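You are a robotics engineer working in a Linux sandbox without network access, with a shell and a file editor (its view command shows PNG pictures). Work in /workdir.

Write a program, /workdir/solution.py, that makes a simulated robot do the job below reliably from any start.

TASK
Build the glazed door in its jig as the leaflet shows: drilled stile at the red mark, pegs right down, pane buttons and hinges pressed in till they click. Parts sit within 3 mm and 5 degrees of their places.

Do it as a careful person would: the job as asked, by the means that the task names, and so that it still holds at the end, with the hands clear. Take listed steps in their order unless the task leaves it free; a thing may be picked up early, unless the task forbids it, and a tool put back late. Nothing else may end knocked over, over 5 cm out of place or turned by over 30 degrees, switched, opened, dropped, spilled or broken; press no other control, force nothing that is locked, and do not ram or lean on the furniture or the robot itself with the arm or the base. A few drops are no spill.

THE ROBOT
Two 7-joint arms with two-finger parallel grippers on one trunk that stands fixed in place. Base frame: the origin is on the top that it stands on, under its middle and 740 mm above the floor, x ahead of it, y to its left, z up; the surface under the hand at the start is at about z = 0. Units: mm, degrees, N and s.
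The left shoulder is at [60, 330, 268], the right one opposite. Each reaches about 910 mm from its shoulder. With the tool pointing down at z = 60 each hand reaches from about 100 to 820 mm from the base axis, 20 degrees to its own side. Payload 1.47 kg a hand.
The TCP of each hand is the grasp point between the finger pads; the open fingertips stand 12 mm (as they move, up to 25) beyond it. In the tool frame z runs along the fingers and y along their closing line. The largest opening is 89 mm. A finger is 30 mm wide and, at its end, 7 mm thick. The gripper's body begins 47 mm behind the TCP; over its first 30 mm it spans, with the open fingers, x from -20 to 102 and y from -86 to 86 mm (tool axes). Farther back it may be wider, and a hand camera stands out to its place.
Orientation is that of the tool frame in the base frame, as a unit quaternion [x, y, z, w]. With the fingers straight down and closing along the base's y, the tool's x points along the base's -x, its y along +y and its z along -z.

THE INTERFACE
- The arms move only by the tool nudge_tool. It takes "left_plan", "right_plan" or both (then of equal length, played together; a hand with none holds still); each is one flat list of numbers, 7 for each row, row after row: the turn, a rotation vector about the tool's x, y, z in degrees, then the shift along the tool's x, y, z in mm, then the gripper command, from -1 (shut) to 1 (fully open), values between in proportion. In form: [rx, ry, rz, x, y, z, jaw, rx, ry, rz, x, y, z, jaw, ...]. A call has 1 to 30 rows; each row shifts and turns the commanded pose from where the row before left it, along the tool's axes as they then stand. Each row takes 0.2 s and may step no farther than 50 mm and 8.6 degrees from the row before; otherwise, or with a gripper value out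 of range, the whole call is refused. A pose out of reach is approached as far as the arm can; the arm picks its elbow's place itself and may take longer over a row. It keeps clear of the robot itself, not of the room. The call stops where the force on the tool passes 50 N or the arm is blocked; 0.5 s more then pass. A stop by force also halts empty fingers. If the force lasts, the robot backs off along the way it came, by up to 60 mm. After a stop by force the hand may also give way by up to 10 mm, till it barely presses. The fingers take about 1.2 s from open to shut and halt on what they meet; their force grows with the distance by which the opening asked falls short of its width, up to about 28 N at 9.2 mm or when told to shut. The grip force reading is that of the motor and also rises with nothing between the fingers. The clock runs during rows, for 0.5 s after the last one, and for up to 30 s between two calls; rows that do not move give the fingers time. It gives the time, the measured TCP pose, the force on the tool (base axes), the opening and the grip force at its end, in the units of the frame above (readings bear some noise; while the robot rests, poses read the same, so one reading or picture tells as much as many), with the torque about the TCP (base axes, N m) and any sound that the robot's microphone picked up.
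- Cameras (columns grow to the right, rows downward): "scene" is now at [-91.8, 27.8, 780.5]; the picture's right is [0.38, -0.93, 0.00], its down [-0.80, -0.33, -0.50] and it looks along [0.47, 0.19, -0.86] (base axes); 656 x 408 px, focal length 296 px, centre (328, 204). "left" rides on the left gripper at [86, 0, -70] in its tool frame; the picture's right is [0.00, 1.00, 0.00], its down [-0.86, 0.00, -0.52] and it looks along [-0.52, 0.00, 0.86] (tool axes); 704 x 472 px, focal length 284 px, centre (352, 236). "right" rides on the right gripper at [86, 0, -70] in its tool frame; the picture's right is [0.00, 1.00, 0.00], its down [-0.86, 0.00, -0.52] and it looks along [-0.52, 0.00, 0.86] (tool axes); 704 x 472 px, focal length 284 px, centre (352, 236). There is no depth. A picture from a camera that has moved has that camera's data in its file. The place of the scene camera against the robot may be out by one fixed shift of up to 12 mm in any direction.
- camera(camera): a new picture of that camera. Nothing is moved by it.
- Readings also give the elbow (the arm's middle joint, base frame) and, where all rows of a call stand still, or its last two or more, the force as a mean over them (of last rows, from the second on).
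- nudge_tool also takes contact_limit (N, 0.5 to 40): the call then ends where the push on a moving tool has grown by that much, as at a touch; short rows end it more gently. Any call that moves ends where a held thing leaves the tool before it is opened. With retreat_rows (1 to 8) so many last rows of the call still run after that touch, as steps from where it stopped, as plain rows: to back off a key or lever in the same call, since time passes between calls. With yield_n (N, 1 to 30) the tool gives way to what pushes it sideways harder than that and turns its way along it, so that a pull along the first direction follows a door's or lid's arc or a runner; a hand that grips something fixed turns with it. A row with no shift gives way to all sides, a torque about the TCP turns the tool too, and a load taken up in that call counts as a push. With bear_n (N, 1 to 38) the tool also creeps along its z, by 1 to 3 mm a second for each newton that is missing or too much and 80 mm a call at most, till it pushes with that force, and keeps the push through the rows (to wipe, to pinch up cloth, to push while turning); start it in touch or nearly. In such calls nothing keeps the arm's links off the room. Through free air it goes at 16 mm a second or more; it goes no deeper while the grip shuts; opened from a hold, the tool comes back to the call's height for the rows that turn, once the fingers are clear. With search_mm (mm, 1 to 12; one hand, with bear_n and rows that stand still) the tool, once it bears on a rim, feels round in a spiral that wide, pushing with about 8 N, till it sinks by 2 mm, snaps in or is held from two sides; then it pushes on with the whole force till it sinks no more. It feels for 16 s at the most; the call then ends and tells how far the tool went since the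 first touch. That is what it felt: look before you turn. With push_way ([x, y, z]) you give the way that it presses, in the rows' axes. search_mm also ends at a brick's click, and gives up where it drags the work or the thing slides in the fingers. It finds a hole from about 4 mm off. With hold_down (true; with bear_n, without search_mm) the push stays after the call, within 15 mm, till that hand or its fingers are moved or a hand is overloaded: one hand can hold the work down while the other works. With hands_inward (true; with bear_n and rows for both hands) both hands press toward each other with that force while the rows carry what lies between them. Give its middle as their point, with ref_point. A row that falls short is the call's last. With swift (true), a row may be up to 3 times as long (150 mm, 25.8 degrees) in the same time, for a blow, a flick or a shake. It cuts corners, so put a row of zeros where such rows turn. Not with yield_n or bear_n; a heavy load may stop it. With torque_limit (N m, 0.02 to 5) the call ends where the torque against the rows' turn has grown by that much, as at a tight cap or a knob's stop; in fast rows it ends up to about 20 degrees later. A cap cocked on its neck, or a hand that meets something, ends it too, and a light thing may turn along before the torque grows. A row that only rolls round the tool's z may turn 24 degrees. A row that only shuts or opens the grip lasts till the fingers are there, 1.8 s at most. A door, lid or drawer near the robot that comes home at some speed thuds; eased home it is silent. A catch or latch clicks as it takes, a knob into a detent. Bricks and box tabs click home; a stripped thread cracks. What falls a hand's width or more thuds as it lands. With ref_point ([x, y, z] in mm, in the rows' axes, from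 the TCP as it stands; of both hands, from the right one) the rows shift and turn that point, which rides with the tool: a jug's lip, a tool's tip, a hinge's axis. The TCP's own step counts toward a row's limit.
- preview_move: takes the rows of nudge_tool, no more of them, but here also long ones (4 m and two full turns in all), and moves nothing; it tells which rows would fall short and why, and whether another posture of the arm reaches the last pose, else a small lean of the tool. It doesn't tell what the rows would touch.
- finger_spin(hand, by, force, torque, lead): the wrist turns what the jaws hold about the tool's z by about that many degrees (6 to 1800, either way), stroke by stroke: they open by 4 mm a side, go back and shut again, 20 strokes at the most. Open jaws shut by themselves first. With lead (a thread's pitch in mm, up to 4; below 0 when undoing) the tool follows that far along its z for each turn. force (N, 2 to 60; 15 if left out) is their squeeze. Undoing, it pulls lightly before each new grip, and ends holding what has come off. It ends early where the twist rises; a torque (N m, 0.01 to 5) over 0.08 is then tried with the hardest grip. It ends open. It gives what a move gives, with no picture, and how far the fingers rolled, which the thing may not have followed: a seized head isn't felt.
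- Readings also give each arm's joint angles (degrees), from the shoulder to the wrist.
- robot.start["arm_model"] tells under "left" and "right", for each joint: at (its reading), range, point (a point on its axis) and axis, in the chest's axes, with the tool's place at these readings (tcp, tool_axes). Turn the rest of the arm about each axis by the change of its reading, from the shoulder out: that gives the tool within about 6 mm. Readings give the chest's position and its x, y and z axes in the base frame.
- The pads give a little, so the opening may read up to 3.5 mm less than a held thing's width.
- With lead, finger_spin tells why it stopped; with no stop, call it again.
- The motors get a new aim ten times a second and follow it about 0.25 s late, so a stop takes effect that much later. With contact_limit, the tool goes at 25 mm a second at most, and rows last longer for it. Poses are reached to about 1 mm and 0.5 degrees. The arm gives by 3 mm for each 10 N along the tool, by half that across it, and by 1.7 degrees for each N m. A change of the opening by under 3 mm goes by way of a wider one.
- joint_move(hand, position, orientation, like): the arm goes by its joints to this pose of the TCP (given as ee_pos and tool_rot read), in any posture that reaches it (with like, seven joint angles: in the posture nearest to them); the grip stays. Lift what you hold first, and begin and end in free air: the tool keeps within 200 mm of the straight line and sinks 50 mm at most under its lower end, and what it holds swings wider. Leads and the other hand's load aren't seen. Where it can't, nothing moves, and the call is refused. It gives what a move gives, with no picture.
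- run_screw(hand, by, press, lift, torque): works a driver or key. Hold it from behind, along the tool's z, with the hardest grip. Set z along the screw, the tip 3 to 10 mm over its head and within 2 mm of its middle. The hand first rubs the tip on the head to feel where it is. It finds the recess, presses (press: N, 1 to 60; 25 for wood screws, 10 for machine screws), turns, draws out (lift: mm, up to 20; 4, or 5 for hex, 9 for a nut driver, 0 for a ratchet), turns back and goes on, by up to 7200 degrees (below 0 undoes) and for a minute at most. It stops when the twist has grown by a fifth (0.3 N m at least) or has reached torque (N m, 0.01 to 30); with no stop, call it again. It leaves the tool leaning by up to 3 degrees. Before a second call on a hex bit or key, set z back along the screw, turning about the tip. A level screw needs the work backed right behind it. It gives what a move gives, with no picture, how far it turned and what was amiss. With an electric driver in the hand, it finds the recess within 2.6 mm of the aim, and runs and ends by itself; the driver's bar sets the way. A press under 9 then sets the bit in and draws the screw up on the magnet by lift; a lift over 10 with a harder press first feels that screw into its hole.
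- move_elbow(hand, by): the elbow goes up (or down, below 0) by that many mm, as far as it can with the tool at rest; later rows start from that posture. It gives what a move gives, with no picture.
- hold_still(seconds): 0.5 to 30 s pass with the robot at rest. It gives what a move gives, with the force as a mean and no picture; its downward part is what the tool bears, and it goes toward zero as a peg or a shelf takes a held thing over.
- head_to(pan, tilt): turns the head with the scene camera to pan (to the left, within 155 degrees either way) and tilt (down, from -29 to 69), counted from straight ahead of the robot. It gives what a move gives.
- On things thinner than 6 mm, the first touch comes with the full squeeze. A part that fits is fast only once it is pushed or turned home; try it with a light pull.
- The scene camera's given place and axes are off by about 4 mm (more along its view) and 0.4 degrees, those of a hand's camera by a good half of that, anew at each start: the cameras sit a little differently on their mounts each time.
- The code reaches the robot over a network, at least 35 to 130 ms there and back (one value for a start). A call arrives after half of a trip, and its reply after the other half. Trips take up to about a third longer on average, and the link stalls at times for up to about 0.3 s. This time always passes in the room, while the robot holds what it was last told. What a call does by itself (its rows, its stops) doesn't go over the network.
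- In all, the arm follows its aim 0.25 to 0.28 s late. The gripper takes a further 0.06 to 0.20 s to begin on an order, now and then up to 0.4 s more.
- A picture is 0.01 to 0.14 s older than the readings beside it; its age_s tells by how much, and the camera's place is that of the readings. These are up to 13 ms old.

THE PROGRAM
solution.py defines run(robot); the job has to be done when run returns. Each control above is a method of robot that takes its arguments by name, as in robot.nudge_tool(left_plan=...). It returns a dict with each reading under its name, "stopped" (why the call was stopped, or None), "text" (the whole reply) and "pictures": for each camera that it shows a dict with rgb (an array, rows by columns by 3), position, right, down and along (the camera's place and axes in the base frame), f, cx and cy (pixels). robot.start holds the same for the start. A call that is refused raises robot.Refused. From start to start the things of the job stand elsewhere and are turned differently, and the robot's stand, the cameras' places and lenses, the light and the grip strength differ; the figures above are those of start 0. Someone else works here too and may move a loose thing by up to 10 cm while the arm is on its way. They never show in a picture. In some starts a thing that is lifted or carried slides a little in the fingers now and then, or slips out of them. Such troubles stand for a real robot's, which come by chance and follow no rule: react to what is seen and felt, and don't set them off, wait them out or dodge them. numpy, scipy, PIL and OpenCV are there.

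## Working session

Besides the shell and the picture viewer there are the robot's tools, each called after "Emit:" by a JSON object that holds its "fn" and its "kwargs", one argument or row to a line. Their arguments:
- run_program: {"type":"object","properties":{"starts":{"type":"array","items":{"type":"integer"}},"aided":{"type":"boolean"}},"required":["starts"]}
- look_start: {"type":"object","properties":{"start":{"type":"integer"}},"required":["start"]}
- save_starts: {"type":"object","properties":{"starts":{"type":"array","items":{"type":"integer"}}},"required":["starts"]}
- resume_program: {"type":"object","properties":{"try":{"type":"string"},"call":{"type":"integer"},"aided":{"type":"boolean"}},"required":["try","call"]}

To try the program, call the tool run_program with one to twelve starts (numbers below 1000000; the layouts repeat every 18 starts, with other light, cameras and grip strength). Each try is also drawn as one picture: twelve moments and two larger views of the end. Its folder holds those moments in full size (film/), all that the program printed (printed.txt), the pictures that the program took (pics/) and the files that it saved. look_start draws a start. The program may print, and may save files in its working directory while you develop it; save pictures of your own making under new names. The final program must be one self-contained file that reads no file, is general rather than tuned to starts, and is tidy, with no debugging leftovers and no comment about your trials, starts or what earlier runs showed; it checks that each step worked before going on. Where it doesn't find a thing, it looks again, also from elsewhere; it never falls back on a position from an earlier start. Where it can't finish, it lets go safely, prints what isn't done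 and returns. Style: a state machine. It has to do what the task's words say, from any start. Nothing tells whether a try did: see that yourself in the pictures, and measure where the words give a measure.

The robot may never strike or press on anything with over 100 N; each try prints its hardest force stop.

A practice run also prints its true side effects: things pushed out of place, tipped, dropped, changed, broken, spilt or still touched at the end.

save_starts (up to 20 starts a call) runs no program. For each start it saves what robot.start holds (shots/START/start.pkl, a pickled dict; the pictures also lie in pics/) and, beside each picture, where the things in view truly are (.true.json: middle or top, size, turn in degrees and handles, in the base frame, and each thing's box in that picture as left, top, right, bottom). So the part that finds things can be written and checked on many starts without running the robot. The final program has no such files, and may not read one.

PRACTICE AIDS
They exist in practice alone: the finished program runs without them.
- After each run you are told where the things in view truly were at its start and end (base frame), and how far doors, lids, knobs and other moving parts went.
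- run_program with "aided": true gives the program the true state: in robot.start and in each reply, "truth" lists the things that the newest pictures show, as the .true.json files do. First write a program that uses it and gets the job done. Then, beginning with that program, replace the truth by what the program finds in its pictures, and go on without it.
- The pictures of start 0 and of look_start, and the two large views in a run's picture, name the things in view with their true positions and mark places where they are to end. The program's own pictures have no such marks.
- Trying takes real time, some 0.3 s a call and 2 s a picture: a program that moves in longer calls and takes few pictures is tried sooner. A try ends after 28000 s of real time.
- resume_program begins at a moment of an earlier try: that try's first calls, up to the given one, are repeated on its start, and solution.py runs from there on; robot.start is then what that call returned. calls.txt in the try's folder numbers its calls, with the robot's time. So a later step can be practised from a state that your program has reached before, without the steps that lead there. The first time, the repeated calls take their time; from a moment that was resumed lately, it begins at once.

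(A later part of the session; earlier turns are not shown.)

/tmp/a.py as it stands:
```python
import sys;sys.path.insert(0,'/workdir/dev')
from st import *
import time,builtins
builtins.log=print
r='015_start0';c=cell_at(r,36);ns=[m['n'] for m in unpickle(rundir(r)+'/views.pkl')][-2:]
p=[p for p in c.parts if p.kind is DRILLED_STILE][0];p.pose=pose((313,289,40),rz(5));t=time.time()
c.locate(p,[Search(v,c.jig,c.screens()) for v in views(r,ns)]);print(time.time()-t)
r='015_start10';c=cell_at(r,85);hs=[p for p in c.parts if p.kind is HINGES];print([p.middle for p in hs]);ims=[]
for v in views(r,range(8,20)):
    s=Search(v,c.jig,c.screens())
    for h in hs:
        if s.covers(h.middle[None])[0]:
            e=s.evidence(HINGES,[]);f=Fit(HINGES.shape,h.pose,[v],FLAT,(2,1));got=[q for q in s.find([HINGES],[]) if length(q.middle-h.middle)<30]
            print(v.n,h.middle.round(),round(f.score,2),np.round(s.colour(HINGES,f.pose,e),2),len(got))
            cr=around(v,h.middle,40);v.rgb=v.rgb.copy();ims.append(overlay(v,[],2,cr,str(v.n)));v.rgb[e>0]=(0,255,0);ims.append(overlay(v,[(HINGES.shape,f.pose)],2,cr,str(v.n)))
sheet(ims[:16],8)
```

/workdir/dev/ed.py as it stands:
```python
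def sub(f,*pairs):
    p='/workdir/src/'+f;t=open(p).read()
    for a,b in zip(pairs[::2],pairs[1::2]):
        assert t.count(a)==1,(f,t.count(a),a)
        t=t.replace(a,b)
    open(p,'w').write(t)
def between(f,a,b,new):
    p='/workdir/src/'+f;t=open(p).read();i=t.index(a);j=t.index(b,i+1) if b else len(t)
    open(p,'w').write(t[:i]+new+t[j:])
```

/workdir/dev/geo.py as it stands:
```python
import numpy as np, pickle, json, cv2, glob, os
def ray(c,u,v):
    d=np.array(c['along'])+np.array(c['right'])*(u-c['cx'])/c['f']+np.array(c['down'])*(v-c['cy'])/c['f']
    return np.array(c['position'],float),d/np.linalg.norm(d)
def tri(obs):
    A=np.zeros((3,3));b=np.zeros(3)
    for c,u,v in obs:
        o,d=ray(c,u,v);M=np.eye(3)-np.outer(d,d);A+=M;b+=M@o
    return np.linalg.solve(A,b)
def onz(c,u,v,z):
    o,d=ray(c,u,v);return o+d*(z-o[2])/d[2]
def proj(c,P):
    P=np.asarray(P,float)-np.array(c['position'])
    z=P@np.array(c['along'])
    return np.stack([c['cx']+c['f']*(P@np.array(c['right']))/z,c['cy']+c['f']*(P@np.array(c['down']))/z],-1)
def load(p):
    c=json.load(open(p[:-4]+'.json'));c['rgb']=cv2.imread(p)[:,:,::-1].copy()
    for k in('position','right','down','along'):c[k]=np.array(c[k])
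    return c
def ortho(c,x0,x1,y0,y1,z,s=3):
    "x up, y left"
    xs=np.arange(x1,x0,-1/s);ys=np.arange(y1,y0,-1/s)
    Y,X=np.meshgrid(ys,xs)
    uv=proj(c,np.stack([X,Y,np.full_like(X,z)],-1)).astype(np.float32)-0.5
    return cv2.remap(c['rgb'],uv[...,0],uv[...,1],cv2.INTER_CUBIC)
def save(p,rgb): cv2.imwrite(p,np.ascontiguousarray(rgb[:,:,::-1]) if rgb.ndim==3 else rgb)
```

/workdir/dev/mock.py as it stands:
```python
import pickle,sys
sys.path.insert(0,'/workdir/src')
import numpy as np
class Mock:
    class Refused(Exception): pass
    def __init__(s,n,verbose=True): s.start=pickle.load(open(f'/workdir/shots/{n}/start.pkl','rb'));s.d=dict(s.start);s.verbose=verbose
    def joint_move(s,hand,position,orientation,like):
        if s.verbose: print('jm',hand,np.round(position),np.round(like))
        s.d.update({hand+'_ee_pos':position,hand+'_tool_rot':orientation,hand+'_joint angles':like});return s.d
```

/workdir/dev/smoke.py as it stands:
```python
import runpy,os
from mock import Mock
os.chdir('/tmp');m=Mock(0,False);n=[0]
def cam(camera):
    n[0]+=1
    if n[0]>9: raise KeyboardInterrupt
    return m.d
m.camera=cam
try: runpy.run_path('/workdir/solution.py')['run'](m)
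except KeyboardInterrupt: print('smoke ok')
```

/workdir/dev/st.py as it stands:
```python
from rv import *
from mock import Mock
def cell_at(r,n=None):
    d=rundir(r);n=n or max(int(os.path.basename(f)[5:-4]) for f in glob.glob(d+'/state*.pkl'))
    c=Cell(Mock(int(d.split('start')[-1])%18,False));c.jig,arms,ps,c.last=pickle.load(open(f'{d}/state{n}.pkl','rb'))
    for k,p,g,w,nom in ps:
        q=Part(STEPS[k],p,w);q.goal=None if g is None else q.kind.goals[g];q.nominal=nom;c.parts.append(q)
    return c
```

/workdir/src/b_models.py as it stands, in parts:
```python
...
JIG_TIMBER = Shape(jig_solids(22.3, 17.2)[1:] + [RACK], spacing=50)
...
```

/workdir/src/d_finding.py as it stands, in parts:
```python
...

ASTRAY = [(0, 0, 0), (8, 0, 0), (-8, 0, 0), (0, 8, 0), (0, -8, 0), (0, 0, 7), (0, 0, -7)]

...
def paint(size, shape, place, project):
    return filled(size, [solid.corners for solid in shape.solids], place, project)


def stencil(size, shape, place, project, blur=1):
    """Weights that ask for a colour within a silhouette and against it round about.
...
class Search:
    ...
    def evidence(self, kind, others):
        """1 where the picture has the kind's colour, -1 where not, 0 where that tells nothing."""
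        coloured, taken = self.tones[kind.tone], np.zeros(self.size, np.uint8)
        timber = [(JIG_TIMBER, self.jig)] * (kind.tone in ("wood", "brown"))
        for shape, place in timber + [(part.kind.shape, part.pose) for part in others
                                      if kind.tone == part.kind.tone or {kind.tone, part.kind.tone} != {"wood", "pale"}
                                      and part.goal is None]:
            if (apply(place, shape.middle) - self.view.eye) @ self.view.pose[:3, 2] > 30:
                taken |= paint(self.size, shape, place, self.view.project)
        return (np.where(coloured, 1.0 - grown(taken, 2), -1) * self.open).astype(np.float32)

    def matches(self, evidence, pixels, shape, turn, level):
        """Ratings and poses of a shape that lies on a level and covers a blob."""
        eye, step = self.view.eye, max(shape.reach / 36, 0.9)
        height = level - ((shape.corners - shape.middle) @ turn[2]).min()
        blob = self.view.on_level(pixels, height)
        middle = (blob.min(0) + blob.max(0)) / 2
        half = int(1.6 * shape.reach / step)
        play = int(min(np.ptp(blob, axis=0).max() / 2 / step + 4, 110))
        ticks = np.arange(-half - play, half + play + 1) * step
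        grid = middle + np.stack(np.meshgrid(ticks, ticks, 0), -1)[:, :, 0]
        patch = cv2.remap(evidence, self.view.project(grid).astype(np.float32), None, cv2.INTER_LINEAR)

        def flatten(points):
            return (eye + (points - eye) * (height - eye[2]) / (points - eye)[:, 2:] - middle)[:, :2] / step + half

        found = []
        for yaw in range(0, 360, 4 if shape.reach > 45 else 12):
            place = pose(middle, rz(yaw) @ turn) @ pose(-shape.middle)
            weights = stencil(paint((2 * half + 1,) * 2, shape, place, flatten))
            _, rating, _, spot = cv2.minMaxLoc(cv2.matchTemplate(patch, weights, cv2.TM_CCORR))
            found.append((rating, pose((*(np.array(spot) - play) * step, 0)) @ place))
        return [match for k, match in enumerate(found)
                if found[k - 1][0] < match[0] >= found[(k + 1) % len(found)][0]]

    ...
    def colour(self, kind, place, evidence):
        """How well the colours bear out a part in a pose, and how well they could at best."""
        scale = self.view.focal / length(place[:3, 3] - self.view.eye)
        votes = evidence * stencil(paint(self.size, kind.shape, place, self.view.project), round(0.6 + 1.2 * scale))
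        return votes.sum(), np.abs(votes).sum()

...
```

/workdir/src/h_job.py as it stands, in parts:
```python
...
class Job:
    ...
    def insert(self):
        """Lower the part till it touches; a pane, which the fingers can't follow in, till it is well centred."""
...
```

```bash
cd /workdir && cat src/e_arms.py; cat dev/build.py dev/hook.py dev/x3.py
```

```text
from d_finding import *
# --------------------------------------------------------------------------- the arms

UPPER_ARM = np.array([52.5, 0, 293])
FOREARM = np.array([-77.5, 0, 342.5])
WRIST = np.array([-76, 0, 246.8])
STILL = np.zeros((6, 2))


class Trouble(Exception):
    """A step didn't go as planned."""


class Arm:
    """One arm: its kinematics, its hand and its camera."""

    def __init__(self, robot, side):
        self.robot, self.side = robot, side
        model = robot.start["arm_model"][side]
        self.shoulder = np.array(robot.start["chest position"]) + model["point"][0]
        self.limits = np.array(model["range"]).T
        self.mirror = np.array([-1, 1, -1, 1, -1, 1, -1.0]) if side == "left" else np.ones(7)
        self.mount, self.offsets, self.asked, self.clicks = MOUNT, [], WIDE, 0
        self.table = table_colour(View(robot.start["pictures"][side]))
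        self.note(robot.start)
        self.aim = self.pose

    # ----- kinematics

    def forward(self, joints):
        """Tool poses, elbows and wrists for rows of joint angles."""
        q = (np.atleast_2d(joints) * self.mirror).T
        upper = rz(q[0]) @ ry(q[1]) @ rz(q[2])
        lower = upper @ ry(q[3])
        last = lower @ rz(q[4]) @ ry(q[5])
        elbows = self.shoulder + upper @ UPPER_ARM
        wrists = elbows + lower @ FOREARM
        tools = np.tile(np.eye(4), (len(elbows), 1, 1))
        tools[:, :3, :3], tools[:, :3, 3] = last @ rz(q[6] + 180), wrists + last @ WRIST
        return tools, elbows, wrists

    def solutions(self, tool):
        """Joint angles that reach a tool pose, for many settings of the last joint."""
        q7 = np.tile(np.arange(-168, 169, 3.0), 2)
        branch = np.repeat(SIDES, len(q7) // 2)
        last = tool[:3, :3] @ rz(-q7 - 180)
        out = tool[:3, 3] - last @ WRIST - self.shoulder
        spans, out = length(out), unit(out)
        a, b = length(UPPER_ARM), length(FOREARM)
        bend = (spans ** 2 - a * a - b * b) / (2 * a * b)
        q4 = atan(UPPER_ARM[0], UPPER_ARM[2]) - atan(FOREARM[0], FOREARM[2]) + acos(bend)
        whole, seen = UPPER_ARM + ry(q4) @ FOREARM, np.einsum("nji,nj->ni", last, out)
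        swing = np.cos(np.radians(q4 - atan(whole[:, 0], whole[:, 2]))) / length(seen[:, ::2])
        q6 = wrap(atan(-seen[:, 0], seen[:, 2]) + branch * acos(swing))
        fifth = last @ ry(-q6)
        hinge = unit(np.cross(out, fifth[:, :, 2]))
        lower = np.stack([np.cross(hinge, fifth[:, :, 2]), hinge, fifth[:, :, 2]], -1)
        upper, twist = lower @ ry(-q4), lower.transpose(0, 2, 1) @ fifth
        q = np.c_[atan(upper[:, 1, 2], upper[:, 0, 2]), acos(upper[:, 2, 2]),
                  atan(upper[:, 2, 1], -upper[:, 2, 0]), q4, atan(twist[:, 1, 0], twist[:, 0, 0]), q6, q7]
        q = q[(bend < 0.975) & (np.abs(swing) < 1)]
        other = wrap(q * (1, -1, 1, 1, 1, 1, 1) + (180, 0, 180, 0, 0, 0, 0))
        q = np.vstack([q, other]) * self.mirror
        return q[((q > self.limits[0] + 3) & (q < self.limits[1] - 3)).all(1)]

    def follow(self, tools):
        """The postures by which the arm follows tool poses from where it is, or None."""
        joints, found = self.joints, []
        marks = np.vstack([150 * np.eye(3), np.zeros(3)])
        for tool in tools:
            for _ in range(4):
                places = carried(self.forward(joints + 0.01 * np.eye(8, 7))[0], marks).reshape(8, -1)
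                miss = apply(tool, marks).ravel() - places[7]
                step = np.linalg.lstsq((places[:7] - places[7]).T / 0.01, miss, rcond=0.01)[0]
                joints = np.clip(joints + np.clip(step, -8, 8), self.limits[0] + 3, self.limits[1] - 3)
            if np.abs(miss).max() > 0.5:
                return None
            found.append(joints)
        return np.array(found)

    def strain(self, joints):
        """How awkward postures are: elbow out to the side, or a joint near its limit."""
        room = np.minimum(joints - self.limits[0], self.limits[1] - joints)
        return ((joints / (250, np.inf, 70, np.inf, 110, np.inf, 400)) ** 2).sum(-1) \
            + 0.5 * np.exp(-(room - 3) / 6).sum(-1) + np.exp(-(joints[..., 3] - 45) / 25)

    def balls(self, joints, opening):
        """Middles and radii of balls that fill the arm and the hand, for rows of joint angles."""
        tools, elbows, wrists = self.forward(joints)
        hand = hand_balls(opening)
        links = [(self.shoulder + elbows) / 2, elbows]
        links += [elbows + part * (wrists - elbows) for part in (0.25, 0.5, 0.75, 1)]
        middles = np.concatenate([np.stack(links, 1), carried(tools, hand[:, :3])], 1)
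        return middles, np.r_[70, 85, 70, 55, 55, 62, hand[:, 3]]

    def body(self, joints, margin):
        """The arm in a posture, as a thing (shape, pose)."""
        middles, radii = self.balls(joints, self.opening)
        tip = self.forward(joints)[0][:, :3, 3]
        return Balls(np.vstack([middles[0], tip]), np.r_[radii, 55] + margin), pose()

    # ----- calls to the robot

    def note(self, reply):
        def reading(name):
            return np.array(reply[f"{self.side}_{name}"], float)

        self.pose = pose(reading("ee_pos"), Rotation.from_quat(reading("tool_rot")).as_matrix())
        self.joints, self.force = reading("joint angles"), reading("ft_force")
        self.opening = float(reading("grip_width"))
        self.stopped = reply["stopped"]
        self.listen(reply)

    def listen(self, reply):
        heard = reply["text"].partition("heard:")[2].partition("\n")[0]
        self.clicks += "snap" in heard or "click" in heard
        return reply

    def swing(self, joints, tool):
        """Go by the joints to a tool pose."""
        self.note(self.robot.joint_move(
            hand=self.side, position=tool[:3, 3].tolist(), like=joints.tolist(),
            orientation=Rotation.from_matrix(tool[:3, :3]).as_quat().tolist()))
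        self.aim = self.pose if self.stopped else tool

    def play(self, rows, **options):
        jaw = 2 * self.asked / WIDE - 1
        plan = [float(value) for row in rows for value in (*row, jaw)]
        self.note(self.robot.nudge_tool(**{f"{self.side}_plan": plan}, **options))

    def slide(self, *targets, pace=15.0, rest=0, **options):
        """Go in straight lines through tool poses, pace mm a row. True if it got there."""
        rows, here = [], self.aim
        for target in targets:
            start, (distance, angle) = here, gap(here, target)
            change = np.r_[target[:3, 3] - start[:3, 3], vector_of(target @ inverse(start))]
            count = int(max(distance / pace, angle / 6)) + 1
            for k in range(1, count + 1):
                there = moved(start, change * k / count)
                step, here = inverse(here) @ there, there
                rows.append(np.r_[vector_of(step), step[:3, 3]])
        rows += [np.zeros(6)] * rest
        for first in range(0, len(rows), 30):
            self.play(rows[first:first + 30], **options)
            if self.stopped:
                break
        reached = not self.stopped and max(gap(self.pose, here)) < 4
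        self.aim = here if reached else self.pose
        return reached

    def bear(self, force, path=STILL, **options):
        """Press straight down, while the tool follows a level path of offsets."""
        steps = np.diff(path, axis=0, prepend=0) @ self.aim[:2, :3]
        self.play(np.c_[0 * steps, steps], bear_n=force, push_way=(-self.aim[2, :3]).tolist(), **options)
        self.aim = self.pose

    def grip(self, opening):
        self.asked = float(np.clip(opening, 0, WIDE))
        self.play([np.zeros(6)])

    @property
    def holds(self):
        return self.opening > self.asked + 3

    def view_of(self, picture):
        """The camera's given place is steadier than the tool's, but shifted against it."""
        tool = reported_pose(picture) @ inverse(MOUNT)
        self.offsets.append(self.pose[:3, 3] - tool[:3, 3])
        return View(picture, pose(self.offset) @ tool, self.mount, self.opening, self.table)

    @property
    def offset(self):
        return np.median(self.offsets, 0)

    def look(self):
        return self.view_of(self.listen(self.robot.camera(camera=self.side))["pictures"][self.side])


def carried(tools, points):
    """Points of the tool frame, at each of several tool poses."""
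    return points @ tools[:, :3, :3].transpose(0, 2, 1) + tools[:, None, :3, 3]


def level_ways(start, end):
    """Rows of tool poses from one to above another: straight or in a bow, turning either way, early or late."""
    turn, shift = end[:3, :3] @ start[:3, :3].T, (end - start)[:3, 3] * (1, 1, 0)
    yaw = wrap(2 * atan(*Rotation.from_matrix(turn).as_quat()[2:]))
    tilt = vector_of(rz(-yaw) @ turn)
    for spin, bow, (first, last) in itertools.product(
            (yaw, yaw - np.copysign(360, yaw)), (0, 60, -60, 130, -130, 220, -220), ((0, 1), (0, 0.6), (0.4, 1))):
        count = max(np.hypot(length(shift), 3 * bow) / 20, (abs(spin) + length(tilt)) / (last - first) / 5.9)
        part = np.linspace(0, 1, int(count) + 3)[:, None]
        turned = np.clip((part - first) / (last - first), 0, 1)
        tools = np.tile(start, (len(part), 1, 1))
        tools[:, :3, 3] += part * shift + np.sin(np.pi * part) * bow * unit(np.cross(UP, shift))
        tools[:, :3, :3] = rz(spin * turned[:, 0]) @ turn_of(turned * tilt) @ start[:3, :3]
        yield tools


def pointing(yaw, lean=0.0):
    """The tool's turn with the fingers down, leaning toward yaw, and the camera behind them."""
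    return rz(yaw) @ ry(180 - lean)


class Space:
    """The free room for one arm among things (shape, pose)."""

    def __init__(self, arm, things):
        self.arm = arm
        self.things = [(shape, inverse(place)) for shape, place in things]

    def distances(self, points, limit=130.0):
        """How far each point is from the nearest thing or the table, up to the limit."""
        flat = points.reshape(-1, 3)
        least = np.minimum(flat[:, 2], limit)
        for shape, into in self.things:
            local = apply(into, flat)
            near = np.flatnonzero(length(local - shape.middle) < shape.reach + limit)
            if len(near):
                least[near] = np.minimum(least[near], shape.distance(local[near]))
        return least.reshape(points.shape[:-1])

    def arm_room(self, joints, opening):
        middles, radii = self.arm.balls(joints, opening)
        return (self.distances(middles[:, 1:]) - radii[1:]).min(1)

    def posture(self, tool, opening, near=None, pull=1 / 400):
        """The easiest clear joint angles for a tool pose and their cost, or None."""
        joints = self.arm.solutions(tool)
        if not len(joints) or length(tool[:3, 3] - self.arm.shoulder) < 155:
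            return None
        away = np.abs(joints - (self.arm.joints if near is None else near))
        costs = self.arm.strain(joints) + away.max(1) * pull
        order = np.argsort(costs)[:24]
        room = self.arm_room(joints[order], opening)
        costs = np.where(room > 3, costs[order] + 0.5 * np.exp(-np.maximum(room, 0) / 10), np.inf)
        return (joints[order[costs.argmin()]], costs.min()) if costs.min() < np.inf else None

    def rooms(self, joints, load):
        """For rows of joint angles: the room under what the hand carries, round it and round the arm."""
        points = carried(self.arm.forward(joints)[0], np.vstack([finger_points(self.arm.opening)[::3], load]))
        return np.c_[points[..., 2].min(1) / 5.5, self.distances(points, 20).min(1),
                     self.arm_room(joints, self.arm.opening)]

    def passable(self, start, end, load, needed):
        count = int(np.abs((end - start) * (1, 1, 1, 1, 0.7, 0.7, 0.4)).max() / 1.5) + 4
        joints = np.linspace(start, end, count)
        places = self.arm.forward(joints)[0][:, :3, 3]
        return length(places - np.linspace(places[0], places[-1], count)).max() < 170 \
            and places[:, 2].min() > min(places[0, 2], places[-1, 2]) - 40 \
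            and (self.rooms(joints, load) > needed).all()

    def waypoints(self, start, end):
        """Postures to go by: above both ends and between them, and a lattice with the tool down."""
        arm, found = self.arm, []
        for part, height in itertools.product((0, 0.33, 0.5, 0.67, 1), (130, 190, 280, 400)):
            joints = start + part * (end - start)
            tool = arm.forward(joints)[0][0]
            above = self.posture(raised(tool, height - tool[2, 3]), arm.opening, joints, 1 / 20)
            found += [above[0]] if above else []
        for heading, (shoulder, elbow), roll in itertools.product(
                range(-90, 106, 15), ((-60, 150), (-50, 125), (-40, 150), (-25, 120), (-15, 140), (5, 105)),
                (start[6], (start[6] + end[6]) / 2, end[6])):
            found.append([heading, shoulder, 0, elbow, 0, 180 - shoulder - elbow, roll])
        return np.array(found, float)

    def route(self, end, load, barred):
        """Postures that lead to the end posture without touching anything, by none of the barred legs."""
        start = self.arm.joints
        needed = np.minimum(self.rooms(np.array([start, end]), load).min(0) - 1, 12)

        def free(a, b):
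            return all(np.abs(leg - np.r_[a, b]).max() > 12 for leg in barred) and self.passable(a, b, load, needed)

        if free(start, end):
            return [end]
        nodes = self.waypoints(start, end)
        nodes = np.vstack([start, end, nodes[(self.rooms(nodes, load) > needed).all(1)]])
        costs = length((nodes[:, None] - nodes) * (1, 1, 1, 1, 0.5, 0.5, 0.3)) + 25
        for _ in range(500):
            before, path = dijkstra(costs, indices=1, return_predecessors=True)[1], [0]
            while path[-1] > 1 or len(path) == 1:
                path.append(before[path[-1]])
            if path[-1] < 0:
                break
            blocked = next((leg for leg in zip(path, path[1:]) if not free(*nodes[list(leg)])), None)
            if blocked is None:
                return list(nodes[path[1:]])
            costs[blocked] = costs[blocked[::-1]] = 0
        return None
import glob,re,sys
# build.py -> final solution.py ; build.py dev [RUN CALL] -> dev build (hook.py + x3.py), optionally resuming from runs/RUN/stateCALL.pkl
out=''
for f in sorted(glob.glob('/workdir/src/[a-z]_*.py')):
    t=re.sub(r'^from [a-z]_\w+ import \*\n','',open(f).read(),flags=re.M).strip('\n')
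    out+=t+'\n\n\n'
a=sys.argv[1:]
if not a: out=re.sub(r'^ *(log|dbg)\(.*\n','',out,flags=re.M)
for f in (['hook.py','x3.py'] if a[:1]==['dev'] else a): out+=open('/workdir/dev/'+f).read()+'\n'
if a[:1]==['dev'] and len(a)>1: out=out.replace('#RESUME#',f'RESUME=("/workdir/runs/{a[1]}",{a[2]})')
import os;out=out.replace('#DROP#','DROP='+os.environ.get('DROP','0'))
open('/workdir/solution.py','w').write(out.rstrip('\n')+'\n')
compile(out,'solution.py','exec')
import pickle as _pk, time as _tm
np.set_printoptions(suppress=True,precision=2,linewidth=220)
_T0=_tm.time();_NV=[0];_NC=[0];_LOG=open('log.txt','w')
def log(*a): print(*a,file=_LOG,flush=True)
def P(T): return f'{np.round(T[:3,3],1)} r{np.round(vector_of(T),1)}'
_look=Arm.look
def _look2(self):
    v=_look(self);v.n=_NV[0]-1
    log('  pic err',v.n,v.tool[:3,3]-self.aim[:3,3],vector_of(v.tool@inverse(self.aim)))
    with open('views.pkl','ab') as f:_pk.dump(dict(n=v.n,tool=v.tool,mount=self.mount,opening=self.opening,side=self.side,aim=self.aim,table=self.table),f)
    return v
Arm.look=_look2
class Spy:
    def __init__(s,r): s.r=r;s.start=r.start;s.Refused=r.Refused;s.truth=r.start.get('truth')
    def __getattr__(s,n):
        if n.startswith('_'): raise AttributeError(n)
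        def f(**k):
            try: d=getattr(s.r,n)(**k)
            except s.Refused as e: log('  REFUSED',n,str(e)[:200],k.get('hand'),np.round(k.get('position',0)),np.round(k.get('like',0)));raise
            _NC[0]+=1;s.truth=d.get('truth')
            if n=='camera': log(f'  #{_NC[0]} pic {_NV[0]} {k["camera"]}');_NV[0]+=1;return d
            h=k.get('hand') or ('left' if 'left_plan' in k else 'right')
            if h+'_ee_pos' not in d: log(f'  #{_NC[0]}',n,d['text'][:200]);return d
            ex=[l for l in d['text'].split('\n') if not l.startswith(('left_','right_','time','chest','head')) and 'joints allow' not in l]
            o={a:b for a,b in k.items() if a not in('hand','position','orientation','like','left_plan','right_plan','push_way')}
            log(f'  #{_NC[0]} t{d["time"]} r{_tm.time()-_T0:.0f} {n[:5]} {h[0]}',d[h+'_ee_pos'],'F',d[h+'_ft_force'],'w',d[h+'_grip_width'],np.round(d[h+'_joint angles']).astype(int) if n=='joint_move' or len(k.get(h+'_plan',[]))>84 else '',o or '',' | '.join(ex)[:330])
            return d
        return f
import os as _os
def dbg(view,parts,others=None,jig=None):
    if others is not None:
        with open('insp.pkl','ab') as f:return _pk.dump(([v.n for v in view],[(STEPS.index(p.kind),p.pose,p.goal) for p in parts+others],jig,_R[0].truth),f)
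    with open('dbg.pkl','ab') as f:_pk.dump((view.n,[(STEPS.index(p.kind),p.pose) for p in parts]),f)
def _dump(job):
    c=job.cell
    ps=[(STEPS.index(p.kind),p.pose,None if p.goal is None else [id(g) for g in p.kind.goals].index(id(p.goal)),p.worth,getattr(p,'nominal',None)) for p in c.parts]
    _pk.dump((c.jig,[(a.mount,a.offsets,a.table,a.asked,a in c.parked) for a in c.arms],ps,{k:v for k,v in c.robot.start.items()}if not _os.path.exists('first.pkl') else job.last_seen),open(f'state{_NC[0]}.pkl' if _os.path.exists('first.pkl') else 'first.pkl','wb'))
_R=[];RESUME=None;DROP=0
#DROP#
#RESUME#
_print=print
def print(*a,**k):
    if k: return _print(*a,**k)
    if a[0].startswith('Not'): _print(' '.join(a)[:40])
def run(robot):
    try: return _run(robot)
    except Exception as e:
        import traceback;log(traceback.format_exc());f=traceback.extract_tb(e.__traceback__)[-3:];msg=repr(e)[:150]+str([(x.name,x.lineno) for x in f])
    raise SystemError(msg)
def _run(robot):
    robot=Spy(robot);_R.append(robot)
    if RESUME:
        d,n=RESUME;_NC[0]=n;first=_pk.load(open(d+'/first.pkl','rb'))[3]
        now=robot.hold_still(seconds=.5);robot.start={**first,**{k:v for k,v in now.items() if k!='pictures'}}
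    job=Job(robot);c=job.cell;state=job.set_up
    if RESUME:
        c.jig,arms,ps,_=_pk.load(open(f'{d}/state{n}.pkl','rb'));state=job.find_parts;job.last_seen=np.array(_ if _ is not None else c.jig[:3,3])
        for a,(a.mount,a.offsets,a.table,a.asked,pk) in zip(c.arms,arms):
            if pk: c.parked.add(a)
        for k,p,g,w,nom in ps:
            q=Part(STEPS[k],p,w);q.goal=None if g is None else q.kind.goals[g];q.nominal=nom;c.parts.append(q)
    if DROP:
        rng=np.random.default_rng(int(abs(robot.start['left_ee_pos'][0])*1000)+DROP);seen=set();g0=Cell.glide
        def g1(self,arm,end,load,ter):
            key=id(job.open_goals()[0][1])
            if key in seen: return g0(self,arm,end,load,ter)
            seen.add(key)
            def sl(*tools,**o):
                del arm.slide;k=int(rng.uniform(.15,1)*len(tools))+1;arm.slide(*tools[:k],pace=30);a=arm.asked;arm.grip(arm.opening+25);arm.slide(raised(arm.aim,25));arm.grip(a)
                if 0: robot.camera(camera=arm.side);log('TRUTH',[(t['centre'],t['yaw'],t.get('tilt')) for t in robot.truth or [] if job.plan.part.kind.name.split()[-1]==t['name'].split()[-1]])
                raise Trouble('TD')
            arm.slide=sl
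            try: return g0(self,arm,end,load,ter)
            finally: arm.__dict__.pop('slide',None)
        Cell.glide=g1
        def give_up(self):
            k,g=self.open_goals()[0];log('STATE give_up')
            if k.tone=='wood': return
            ls=[p for p in c.parts if p.kind is k and p.goal is None]
            if k in c.missing(): ls=[Part(k,pose((-200,900,0)),3)];c.parts+=ls
            ls[0].goal=g;self.tries=0;self.failed=[];return self.choose
        Job.give_up=give_up
    def wrap_(f):
        def g(self):
            if f.__name__ in('choose','find_parts'):
                if not _os.path.exists('first.pkl'): _dump(self)
                _dump(self)
            p=self.plan
            log('STATE',f.__name__,_NC[0],*([p.part.kind.name,p.arm.side,p.grasp.tool[:3,3].round(),'lean %.0f'%acos(-p.grasp.tool[2,2]),'cost %.1f'%p.cost,'stage' if p.goal is None else ''] if f.__name__=='approach' else []))
            try: return f(self)
            except Trouble as e: log('TROUBLE',e);raise
        g.__name__=f.__name__;return g
    for n in 'choose approach pick carry line_up insert let_go finish check press recover find_parts lift_again give_up look_again'.split():
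        if hasattr(Job,n): setattr(Job,n,wrap_(getattr(Job,n)))
    state=getattr(job,state.__name__)
    if hasattr(job,'work'): return job.work(state)
    try:
        while state: state=state()
    except Trouble as e: print('TROUBLE',e)
```

```bash
cd /workdir && cat > /tmp/e.py <<'E'
import sys;sys.path.insert(0,'/workdir/dev')
from ed import *
sub('src/d_finding.py','stencil(paint((2 * half + 1,) * 2, shape, place, flatten))','stencil((2 * half + 1,) * 2, shape, place, flatten)',
'stencil(paint(self.size, kind.shape, place, self.view.project), round','stencil(self.size, kind.shape, place, self.view.project, round',
'''        timber = [(JIG_TIMBER, self.jig)] * (kind.tone in ("wood", "brown"))
        for shape, place in timber + [(part.kind.shape, part.pose) for part in others
                                      if kind.tone == part.kind.tone or {kind.tone, part.kind.tone} != {"wood", "pale"}
                                      and part.goal is None]:
''','''        alike = [(part.kind.shape, part.pose) for part in others
                 if part.kind.tone == kind.tone or (part.kind.tone == LOOKALIKES[kind.tone] and part.goal is None)]
        for shape, place in alike + [(JIG_TIMBER, self.jig)] * (kind.tone in ("wood", "brown")):
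''',
'''ASTRAY =''','''LOOKALIKES = {"wood": "brown", "brown": "wood", "pale": "glass", "glass": "pale"}
ASTRAY =''')
E
python3 /tmp/e.py; cd dev; python3 /tmp/a.py 2>&1 | head -30
```

```text
Traceback (most recent call last):
  File "/tmp/a.py", line 7, in <module>
    c.locate(p,[Search(v,c.jig,c.screens()) for v in views(r,ns)]);print(time.time()-t)
    ~~~~~~~~^^^^^^^^^^^^^^^^^^^^^^^^^^^^^^^^^^^^^^^^^^^^^^^^^^^^^^
  File "/workdir/src/f_cell.py", line 206, in locate
    for place in search.near(part, evidence[search], terrain) for depth in (0, -7, 7)]
                 ~~~~~~~~~~~^^^^^^^^^^^^^^^^^^^^^^^^^^^^^^^^^
  File "/workdir/src/d_finding.py", line 140, in near
    rated = sorted((match for spot, pixels in self.blobs(kind, evidence, 0.12)
  File "/workdir/src/d_finding.py", line 142, in <genexpr>
    for match in self.guesses(kind, evidence, pixels, terrain, [np.eye(3)] + kind.tumbles)[:16]),
                 ~~~~~~~~~~~~^^^^^^^^^^^^^^^^^^^^^^^^^^^^^^^^^^^^^^^^^^^^^^^^^^^^^^^^^^^^^
  File "/workdir/src/d_finding.py", line 127, in guesses
    return sorted((match for turn in turns for level in levels
  File "/workdir/src/d_finding.py", line 128, in <genexpr>
    for match in self.matches(evidence, pixels, kind.shape, turn, level)),
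                 ~~~~~~~~~~~~^^^^^^^^^^^^^^^^^^^^^^^^^^^^^^^^^^^^^^^^^^^
  File "/workdir/src/d_finding.py", line 104, in matches
    weights = stencil(paint((2 * half + 1,) * 2, shape, place, flatten))
TypeError: stencil() missing 3 required positional arguments: 'shape', 'place', and 'project'Traceback (most recent call last):
  File "/tmp/e.py", line 3, in <module>
    sub('src/d_finding.py','stencil(paint((2 * half + 1,) * 2, shape, place, flatten))','stencil((2 * half + 1,) * 2, shape, place, flatten)',
    ~~~^^^^^^^^^^^^^^^^^^^^^^^^^^^^^^^^^^^^^^^^^^^^^^^^^^^^^^^^^^^^^^^^^^^^^^^^^^^^^^^^^^^^^^^^^^^^^^^^^^^^^^^^^^^^^^^^^^^^^^^^^^^^^^^^^^^^^^^
    'stencil(paint(self.size, kind.shape, place, self.view.project), round','stencil(self.size, kind.shape, place, self.view.project, round',
    ^^^^^^^^^^^^^^^^^^^^^^^^^^^^^^^^^^^^^^^^^^^^^^^^^^^^^^^^^^^^^^^^^^^^^^^^^^^^^^^^^^^^^^^^^^^^^^^^^^^^^^^^^^^^^^^^^^^^^^^^^^^^^^^^^^^^^^^^^
    ...<8 lines>...
    '''ASTRAY =''','''LOOKALIKES = {"wood": "brown", "brown": "wood", "pale": "glass", "glass": "pale"}
    ^^^^^^^^^^^^^^^^^^^^^^^^^^^^^^^^^^^^^^^^^^^^^^^^^^^^^^^^^^^^^^^^^^^^^^^^^^^^^^^^^^^^^^^^^^^^^^^^^^^
    ASTRAY =''')
    ^^^^^^^^^^^^
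  File "/workdir/dev/ed.py", line 2, in sub
    p='/workdir/src/'+f;t=open(p).read()
                          ~~~~^^^
FileNotFoundError: [Errno 2] No such file or directory: '/workdir/src/src/d_finding.py'
```

```bash
cd /workdir && sed -i "s#'src/d_finding#'d_finding#" /tmp/e.py; python3 /tmp/e.py 2>&1 | tail -3; cd dev; python3 /tmp/a.py 2>&1 | tail -20; cat st.py rv.py | head -70
```

```text
INSPECT drilled stile [313. 292.  49.] 2.34 -> ([313.0, 289.1, 24.5], 'tilt 18 0.80 1.27')
5.393380641937256
[array([545.08, 391.56,  30.1 ]), array([582.82, 531.7 ,  30.1 ])]
9 [545. 392.  30.] 0.41 [0.89 1.  ] 1
12 [545. 392.  30.] 0.43 [0.96 1.  ] 1
13 [583. 532.  30.] 0.4 [0.63 1.  ] 0
14 [545. 392.  30.] 0.42 [0.87 1.  ] 1
14 [583. 532.  30.] 0.48 [0.9 1. ] 1
15 [545. 392.  30.] 0.44 [0.81 1.  ] 1
15 [583. 532.  30.] 0.49 [0.81 0.9 ] 1
16 [545. 392.  30.] 0.46 [0.71 0.75] 1
18 [545. 392.  30.] 0.4 [0.79 1.  ] 1
18 [583. 532.  30.] 0.47 [0.92 1.  ] 1
from rv import *
from mock import Mock
def cell_at(r,n=None):
    d=rundir(r);n=n or max(int(os.path.basename(f)[5:-4]) for f in glob.glob(d+'/state*.pkl'))
    c=Cell(Mock(int(d.split('start')[-1])%18,False));c.jig,arms,ps,c.last=pickle.load(open(f'{d}/state{n}.pkl','rb'))
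    for k,p,g,w,nom in ps:
        q=Part(STEPS[k],p,w);q.goal=None if g is None else q.kind.goals[g];q.nominal=nom;c.parts.append(q)
    return c
import sys,glob,pickle;sys.path.insert(0,'/workdir/src')
import importlib,os
for _f in sorted(glob.glob('/workdir/src/[a-z]_*.py')):
    try: globals().update({k:v for k,v in vars(importlib.import_module(os.path.basename(_f)[:-3])).items() if not k.startswith('__')})
    except Exception as e: print('import',_f,repr(e))
from geo import load,save
np.set_printoptions(suppress=True,precision=2,linewidth=200)
def rundir(r): return sorted(glob.glob(f'/workdir/runs/{r}') or glob.glob(f'/workdir/runs/{r}*'))[0]
def unpickle(p):
    out=[]
    with open(p,'rb') as f:
        while True:
            try: out.append(pickle.load(f))
            except EOFError: return out
def views(r,only=None):
    d=rundir(r);ps=[p for p in sorted(glob.glob(d+'/pics/*.png'),key=lambda p:int(os.path.basename(p).split('_')[0])) if not os.path.basename(p).startswith('000')];out=[]
    ms=unpickle(d+'/views.pkl');ps=ps[len(ps)-ms[-1]['n']-1:]
    for m in ms:
        if only is not None and m['n'] not in only: continue
        v=View(load(ps[m['n']]),m['tool'],m['mount'],m['opening'],m.get('table'));v.aim=m.get('aim');v.n=m['n'];v.side=m['side'];v.file=ps[m['n']];out.append(v)
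    return out
def sheet(ims,cols,p='/workdir/view/v.png'):
    H=max(i.shape[0] for i in ims);W=max(i.shape[1] for i in ims)
    ims=[np.pad(i,((0,H-i.shape[0]),(0,W-i.shape[1]),(0,0))) for i in ims]
    while len(ims)%cols: ims.append(ims[0]*0)
    save(p,np.vstack([np.hstack(ims[i:i+cols]) for i in range(0,len(ims),cols)]))
def overlay(v,things,sc=1,crop=None,label=None,screens=()):
    x0,y0,x1,y1=crop if crop is not None else (0,0,v.rgb.shape[1],v.rgb.shape[0])
    im=cv2.resize(v.rgb[y0:y1,x0:x1],None,fx=sc,fy=sc,interpolation=cv2.INTER_CUBIC if sc>1 else cv2.INTER_AREA)
    for i,(s,p) in enumerate(things):
        t=Trace(v,s,p,screens)
        for u in (v.project(apply(p,t.points))-(x0,y0)+.5)*sc-.5:
            if 0<=u[0]<im.shape[1]-1 and 0<=u[1]<im.shape[0]-1: im[int(u[1]+.5),int(u[0]+.5)]=[(255,0,0),(0,0,255),(255,0,255),(0,255,255)][i%4]
    if label: cv2.putText(im,label,(2,12),0,0.42,(255,0,0),1)
    return im
def around(v,p,r):
    u=v.project(np.asarray(p,float)).astype(int);u=np.clip(u,r,np.array(v.rgb.shape[1::-1])-r);return (u[0]-r,u[1]-r,u[0]+r,u[1]+r)
import builtins
def P(T): return f'{np.round(T[:3,3],1)} r{np.round(vector_of(T),1)}'
builtins.log=builtins.dbg=lambda *a:None;builtins.P=P
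```

```bash
cd /workdir && python3 dev/build.py dev && python3 dev/smoke.py 2>&1 | tail -3; nproc; cat dev/s.sh dev/lg.sh
```

```text
smoke ok
2
#!/bin/bash
python3 /workdir/dev/sm.py "$@" | sed 's/!!@\([0-9]*\) TD/TD\1/; s/the [a-z ]* \(isn.t\|doesn.t\)/\1/g; s/the [a-z]* arm was stopped on its way: stopped/stop/g; s/([a-z]* hand): th[e ]*//g' | tr -s ' ' | tr '\n' '|' | sed 's/==/\n==/g'
#!/bin/bash
# lg.sh RUN FROMPATTERN N [width] : compact log from first match
awk -v p="$2" '$0~p{f=1} f' /workdir/runs/$1/log.txt | grep -v " pic " | tr -s ' ' | sed -E 's/\[ /[/g; s/ \]/]/g; s/, / /g; s/ t[0-9.]+ r[0-9]+//; s/stops so far[^|]*\|?//; s/\(the readings are from after the stop\)//; s/; the commanded pose is now the measured one//; s/it found no way there; nothing moved//' | head -$3 | cut -c1-${4:-170}
```

Emit:
{"fn": "run_program", "kwargs": {
  "starts": [36,37,38,43,49,53]
}}

```text
start 36: the program ran to its end; ended at 888 s after 528 calls; force stops 0; side effects: none; picture: runs/016_start36/film.png
truly, at the start (base frame, mm): drilled hinge stile middle [296.0, 327.0, 9.0], turned -177.0 degrees; plain stile middle [363.0, 404.0, 9.0], turned 0.0 degrees; door rail middle [133.0, 468.0, 9.0], turned -180.0 degrees; long glazing bar middle [505.0, -135.0, 9.0], turned -178.0 degrees; short glazing bar middle [593.0, -226.0, 9.0], turned 7.0 degrees; corner peg middle [490.0, 257.0, 21.0], turned -90.0 degrees; frosted pane middle [244.0, -144.0, 16.0], turned -94.0 degrees; corner peg middle [490.0, 215.0, 21.0], turned -90.0 degrees; frosted pane middle [241.0, -271.0, 16.0], turned -90.0 degrees; corner peg middle [490.0, 173.0, 21.0], turned -90.0 degrees; frosted pane middle [323.0, -132.0, 16.0], turned -92.0 degrees; corner peg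 middle [490.0, 131.0, 21.0], turned -90.0 degrees; frosted pane middle [317.0, -264.0, 16.0], turned -87.0 degrees; pane button middle [490.0, 89.0, 17.0], turned -90.0 degrees; pane button middle [467.0, 48.0, 10.0], turned 4.0 degrees; pane button middle [467.0, 3.0, 10.0], turned -109.0 degrees
truly, at the end (base frame, mm): drilled hinge stile middle [407.0, 111.0, 21.0], turned -90.0 degrees; plain stile middle [253.0, 110.0, 21.0], turned 90.0 degrees; door rail middle [330.0, 227.0, 21.0], turned 0.0 degrees; door rail middle [330.0, -7.0, 21.0], turned -180.0 degrees; long glazing bar middle [330.0, 110.0, 21.0], turned 90.0 degrees; short glazing bar middle [330.0, 110.0, 21.0], turned 0.0 degrees; corner peg middle [250.0, 230.0, 29.0], turned -56.0 degrees; frosted pane middle [362.0, 59.0, 27.0], turned -90.0 degrees; corner peg middle [410.0, 230.0, 29.0], turned -56.0 degrees; frosted pane middle [299.0, 58.0, 27.0], turned -90.0 degrees; corner peg middle [250.0, -10.0, 29.0], turned -101.0 degrees; frosted pane middle [361.0, 162.0, 27.0], turned -90.0 degrees; corner peg middle [410.0, -10.0, 29.0], turned -79.0 degrees; frosted pane middle [299.0, 161.0, 27.0], turned -90.0 degrees; pane button middle [362.0, 217.0, 33.0], turned -45.0 degrees; pane button middle [298.0, 217.0, 33.0], turned -20.0 degrees

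start 37: the program ran to its end; ended at 796 s after 460 calls; force stops 0; side effects: none; picture: runs/016_start37/film.png
truly, at the start (base frame, mm): drilled hinge stile middle [272.0, 266.0, 9.0], turned 0.0 degrees; plain stile middle [293.0, 344.0, 9.0], turned -1.0 degrees; door rail middle [158.0, 442.0, 9.0], turned -9.0 degrees; door rail middle [433.0, 632.0, 9.0], turned -174.0 degrees; long glazing bar middle [347.0, -231.0, 9.0], turned -84.0 degrees; short glazing bar middle [471.0, -236.0, 9.0], turned 34.0 degrees; corner peg middle [440.0, 207.0, 21.0], turned -90.0 degrees; frosted pane middle [191.0, -189.0, 16.0], turned -90.0 degrees; corner peg middle [440.0, 165.0, 21.0], turned -90.0 degrees; frosted pane middle [189.0, -320.0, 16.0], turned -87.0 degrees; corner peg middle [440.0, 123.0, 21.0], turned -90.0 degrees; frosted pane middle [275.0, -193.0, 16.0], turned -87.0 degrees; corner peg middle [440.0, 81.0, 21.0], turned -90.0 degrees; frosted pane middle [264.0, -326.0, 16.0], turned -89.0 degrees; pane button middle [440.0, 39.0, 17.0], turned -90.0 degrees; pane button middle [440.0, -3.0, 17.0], turned -90.0 degrees
truly, at the end (base frame, mm): drilled hinge stile middle [357.0, 60.0, 21.0], turned -90.0 degrees; plain stile middle [203.0, 60.0, 21.0], turned 90.0 degrees; door rail middle [280.0, 177.0, 21.0], turned 0.0 degrees; door rail middle [280.0, -57.0, 21.0], turned -180.0 degrees; long glazing bar middle [281.0, 60.0, 21.0], turned -90.0 degrees; short glazing bar middle [281.0, 60.0, 21.0], turned -180.0 degrees; corner peg middle [200.0, 180.0, 29.0], turned -101.0 degrees; frosted pane middle [312.0, 7.0, 27.0], turned -90.0 degrees; frosted pane middle [189.0, -320.0, 16.0], turned -87.0 degrees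; corner peg middle [200.0, -60.0, 29.0], turned -101.0 degrees; frosted pane middle [313.0, 112.0, 27.0], turned -90.0 degrees; frosted pane middle [264.0, -326.0, 16.0], turned -89.0 degrees; pane button middle [440.0, 39.0, 17.0], turned -90.0 degrees; pane button middle [440.0, -3.0, 17.0], turned -90.0 degrees; pane button middle [440.0, -45.0, 17.0], turned -90.0 degrees; pane button middle [403.0, -131.0, 11.0], turned 43.0 degrees
Not done: pane, pane, pane button, pane

start 38: the program ran to its end; ended at 743 s after 442 calls; force stops 0; side effects: none; picture: runs/016_start38/film.png
truly, at the start (base frame, mm): drilled hinge stile middle [274.0, 267.0, 9.0], turned 0.0 degrees; plain stile middle [324.0, 337.0, 9.0], turned 0.0 degrees; door rail middle [251.0, 411.0, 9.0], turned 5.0 degrees; door rail middle [306.0, 580.0, 9.0], turned 120.0 degrees; long glazing bar middle [351.0, -245.0, 9.0], turned -92.0 degrees; short glazing bar middle [402.0, -209.0, 9.0], turned -94.0 degrees; corner peg middle [440.0, 207.0, 21.0], turned -90.0 degrees; frosted pane middle [193.0, -183.0, 16.0], turned -95.0 degrees; corner peg middle [440.0, 165.0, 21.0], turned -90.0 degrees; frosted pane middle [204.0, -314.0, 16.0], turned -83.0 degrees; corner peg middle [440.0, 123.0, 21.0], turned -90.0 degrees; frosted pane middle [280.0, -184.0, 16.0], turned -93.0 degrees; corner peg middle [440.0, 81.0, 21.0], turned -90.0 degrees; frosted pane middle [280.0, -329.0, 16.0], turned -91.0 degrees; pane button middle [440.0, 39.0, 17.0], turned -90.0 degrees; pane button middle [440.0, -3.0, 17.0], turned -90.0 degrees
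truly, at the end (base frame, mm): drilled hinge stile middle [357.0, 60.0, 21.0], turned -90.0 degrees; plain stile middle [203.0, 60.0, 21.0], turned 90.0 degrees; door rail middle [280.0, 177.0, 21.0], turned 0.0 degrees; door rail middle [280.0, -57.0, 21.0], turned 180.0 degrees; long glazing bar middle [280.0, 60.0, 21.0], turned -90.0 degrees; short glazing bar middle [280.0, 60.0, 21.0], turned 0.0 degrees; corner peg middle [200.0, 180.0, 29.0], turned -103.0 degrees; frosted pane middle [313.0, 8.0, 27.0], turned -90.0 degrees; frosted pane middle [204.0, -314.0, 16.0], turned -83.0 degrees; corner peg middle [200.0, -60.0, 29.0], turned -100.0 degrees; frosted pane middle [313.0, 113.0, 27.0], turned -90.0 degrees; frosted pane middle [280.0, -329.0, 16.0], turned -91.0 degrees; pane button middle [440.0, 39.0, 17.0], turned -90.0 degrees; pane button middle [440.0, -3.0, 17.0], turned -90.0 degrees; pane button middle [440.0, -45.0, 17.0], turned -90.0 degrees; pane button middle [440.0, -87.0, 17.0], turned -90.0 degrees
Not done: pane, pane, pane button, pane

start 43: the program ran to its end; ended at 1529 s after 586 calls; force stops 0; side effects: none; picture: runs/016_start43/film.png
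truly, at the start (base frame, mm): drilled hinge stile middle [378.0, -159.0, 9.0], turned 45.0 degrees; plain stile middle [318.0, -97.0, 9.0], turned 47.0 degrees; door rail middle [100.0, -91.0, 9.0], turned -149.0 degrees; door rail middle [243.0, -444.0, 9.0], turned 143.0 degrees; long glazing bar middle [784.0, -482.0, 9.0], turned -56.0 degrees; short glazing bar middle [908.0, -353.0, 9.0], turned -178.0 degrees; corner peg middle [518.0, -108.0, 21.0], turned -45.0 degrees; frosted pane middle [623.0, -570.0, 16.0], turned -41.0 degrees; corner peg middle [548.0, -138.0, 21.0], turned -45.0 degrees; frosted pane middle [715.0, -659.0, 16.0], turned -44.0 degrees; corner peg middle [578.0, -168.0, 21.0], turned -45.0 degrees; frosted pane middle [679.0, -514.0, 16.0], turned -53.0 degrees; corner peg middle [607.0, -197.0, 21.0], turned -45.0 degrees; frosted pane middle [782.0, -602.0, 16.0], turned -51.0 degrees; pane button middle [621.0, -247.0, 10.0], turned -110.0 degrees; pane button middle [667.0, -257.0, 17.0], turned -45.0 degrees
truly, at the end (base frame, mm): drilled hinge stile middle [564.0, -271.0, 21.0], turned -45.0 degrees; plain stile middle [455.0, -380.0, 21.0], turned 135.0 degrees; door rail middle [426.0, -243.0, 21.0], turned 45.0 degrees; door rail middle [592.0, -408.0, 21.0], turned -135.0 degrees; long glazing bar middle [784.0, -482.0, 9.0], turned -56.0 degrees; short glazing bar middle [908.0, -353.0, 9.0], turned -178.0 degrees; corner peg middle [518.0, -108.0, 21.0], turned -45.0 degrees; frosted pane middle [623.0, -570.0, 16.0], turned -41.0 degrees; corner peg middle [480.0, -184.0, 29.0], turned -34.0 degrees; frosted pane middle [715.0, -659.0, 16.0], turned -44.0 degrees; corner peg middle [524.0, -344.0, 16.0], turned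 -62.0 degrees; frosted pane middle [679.0, -514.0, 16.0], turned -53.0 degrees; corner peg middle [559.0, -197.0, 4.0], turned -128.0 degrees; frosted pane middle [782.0, -602.0, 16.0], turned -51.0 degrees; pane button middle [621.0, -247.0, 10.0], turned -110.0 degrees; pane button middle [667.0, -257.0, 17.0], turned -45.0 degrees
Not done: peg, peg, peg, peg, long bar,

start 49: the program ran to its end; ended at 623 s after 383 calls; force stops 0; side effects: none; picture: runs/016_start49/film.png
truly, at the start (base frame, mm): drilled hinge stile middle [337.0, 119.0, 9.0], turned -2.0 degrees; plain stile middle [346.0, 196.0, 9.0], turned -3.0 degrees; door rail middle [331.0, 271.0, 9.0], turned -1.0 degrees; door rail middle [253.0, 377.0, 9.0], turned -1.0 degrees; long glazing bar middle [416.0, -388.0, 9.0], turned -90.0 degrees; short glazing bar middle [101.0, -166.0, 9.0], turned -53.0 degrees; corner peg middle [490.0, 57.0, 21.0], turned -90.0 degrees; frosted pane middle [257.0, -338.0, 16.0], turned -93.0 degrees; corner peg middle [490.0, 15.0, 21.0], turned -90.0 degrees; frosted pane middle [237.0, -470.0, 16.0], turned -92.0 degrees; corner peg middle [490.0, -27.0, 21.0], turned -90.0 degrees; frosted pane middle [329.0, -339.0, 16.0], turned -90.0 degrees; corner peg middle [490.0, -69.0, 21.0], turned -90.0 degrees; frosted pane middle [329.0, -475.0, 16.0], turned -85.0 degrees; pane button middle [490.0, -111.0, 17.0], turned -90.0 degrees; pane button middle [490.0, -153.0, 17.0], turned -90.0 degrees
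truly, at the end (base frame, mm): drilled hinge stile middle [407.0, -89.0, 21.0], turned -90.0 degrees; plain stile middle [253.0, -90.0, 21.0], turned 90.0 degrees; door rail middle [330.0, 28.0, 21.0], turned 0.0 degrees; door rail middle [330.0, -207.0, 21.0], turned -180.0 degrees; long glazing bar middle [329.0, -89.0, 21.0], turned -90.0 degrees; short glazing bar middle [101.0, -166.0, 9.0], turned -53.0 degrees; corner peg middle [250.0, 30.0, 29.0], turned -101.0 degrees; frosted pane middle [257.0, -338.0, 16.0], turned -93.0 degrees; frosted pane middle [237.0, -470.0, 16.0], turned -92.0 degrees; frosted pane middle [329.0, -339.0, 16.0], turned -90.0 degrees; frosted pane middle [329.0, -475.0, 16.0], turned -85.0 degrees; pane button middle [490.0, -111.0, 17.0], turned -90.0 degrees; pane button middle [490.0, -153.0, 17.0], turned -90.0 degrees; pane button middle [490.0, -195.0, 17.0], turned -90.0 degrees; pane button middle [467.0, -331.0, 11.0], turned 105.0 degrees; cup hinge middle [554.0, 273.0, 31.0], turned 39.0 degrees
Not done: short bar, pane, pane, pane, p

start 53: the program ran to its end; ended at 170 s after 80 calls; force stops 0; side effects: none; picture: runs/016_start53/film.png
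truly, at the start (base frame, mm): drilled hinge stile middle [268.0, 276.0, 9.0], turned -3.0 degrees; plain stile middle [309.0, 354.0, 9.0], turned -2.0 degrees; door rail middle [265.0, 422.0, 9.0], turned 0.0 degrees; door rail middle [321.0, 600.0, 9.0], turned -128.0 degrees; long glazing bar middle [442.0, -271.0, 9.0], turned -111.0 degrees; short glazing bar middle [97.0, -58.0, 9.0], turned 111.0 degrees; corner peg middle [440.0, 207.0, 21.0], turned -90.0 degrees; frosted pane middle [195.0, -195.0, 16.0], turned -88.0 degrees; corner peg middle [440.0, 165.0, 21.0], turned -90.0 degrees; frosted pane middle [191.0, -321.0, 16.0], turned -90.0 degrees; corner peg middle [440.0, 123.0, 21.0], turned -90.0 degrees; frosted pane middle [272.0, -185.0, 16.0], turned -94.0 degrees; corner peg middle [440.0, 81.0, 21.0], turned -90.0 degrees; frosted pane middle [278.0, -300.0, 15.0], turned -83.0 degrees; pane button middle [440.0, 39.0, 17.0], turned -90.0 degrees; pane button middle [440.0, -3.0, 17.0], turned -90.0 degrees
truly, at the end (base frame, mm): drilled hinge stile middle [357.0, 60.0, 21.0], turned -90.0 degrees; plain stile middle [203.0, 61.0, 21.0], turned 90.0 degrees; door rail middle [265.0, 422.0, 9.0], turned 0.0 degrees; door rail middle [321.0, 600.0, 9.0], turned -128.0 degrees; long glazing bar middle [442.0, -271.0, 9.0], turned -111.0 degrees; short glazing bar middle [97.0, -58.0, 9.0], turned 111.0 degrees; corner peg middle [440.0, 207.0, 21.0], turned -90.0 degrees; frosted pane middle [195.0, -195.0, 16.0], turned -88.0 degrees; corner peg middle [440.0, 165.0, 21.0], turned -90.0 degrees; frosted pane middle [191.0, -321.0, 16.0], turned -90.0 degrees; corner peg middle [440.0, 123.0, 21.0], turned -90.0 degrees; frosted pane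 middle [272.0, -185.0, 16.0], turned -94.0 degrees; corner peg middle [440.0, 81.0, 21.0], turned -90.0 degrees; frosted pane middle [278.0, -300.0, 15.0], turned -83.0 degrees; pane button middle [440.0, 39.0, 17.0], turned -90.0 degrees; pane button middle [440.0, -3.0, 17.0], turned -90.0 degrees
Not done: plain stile, rail, rail, peg,
```

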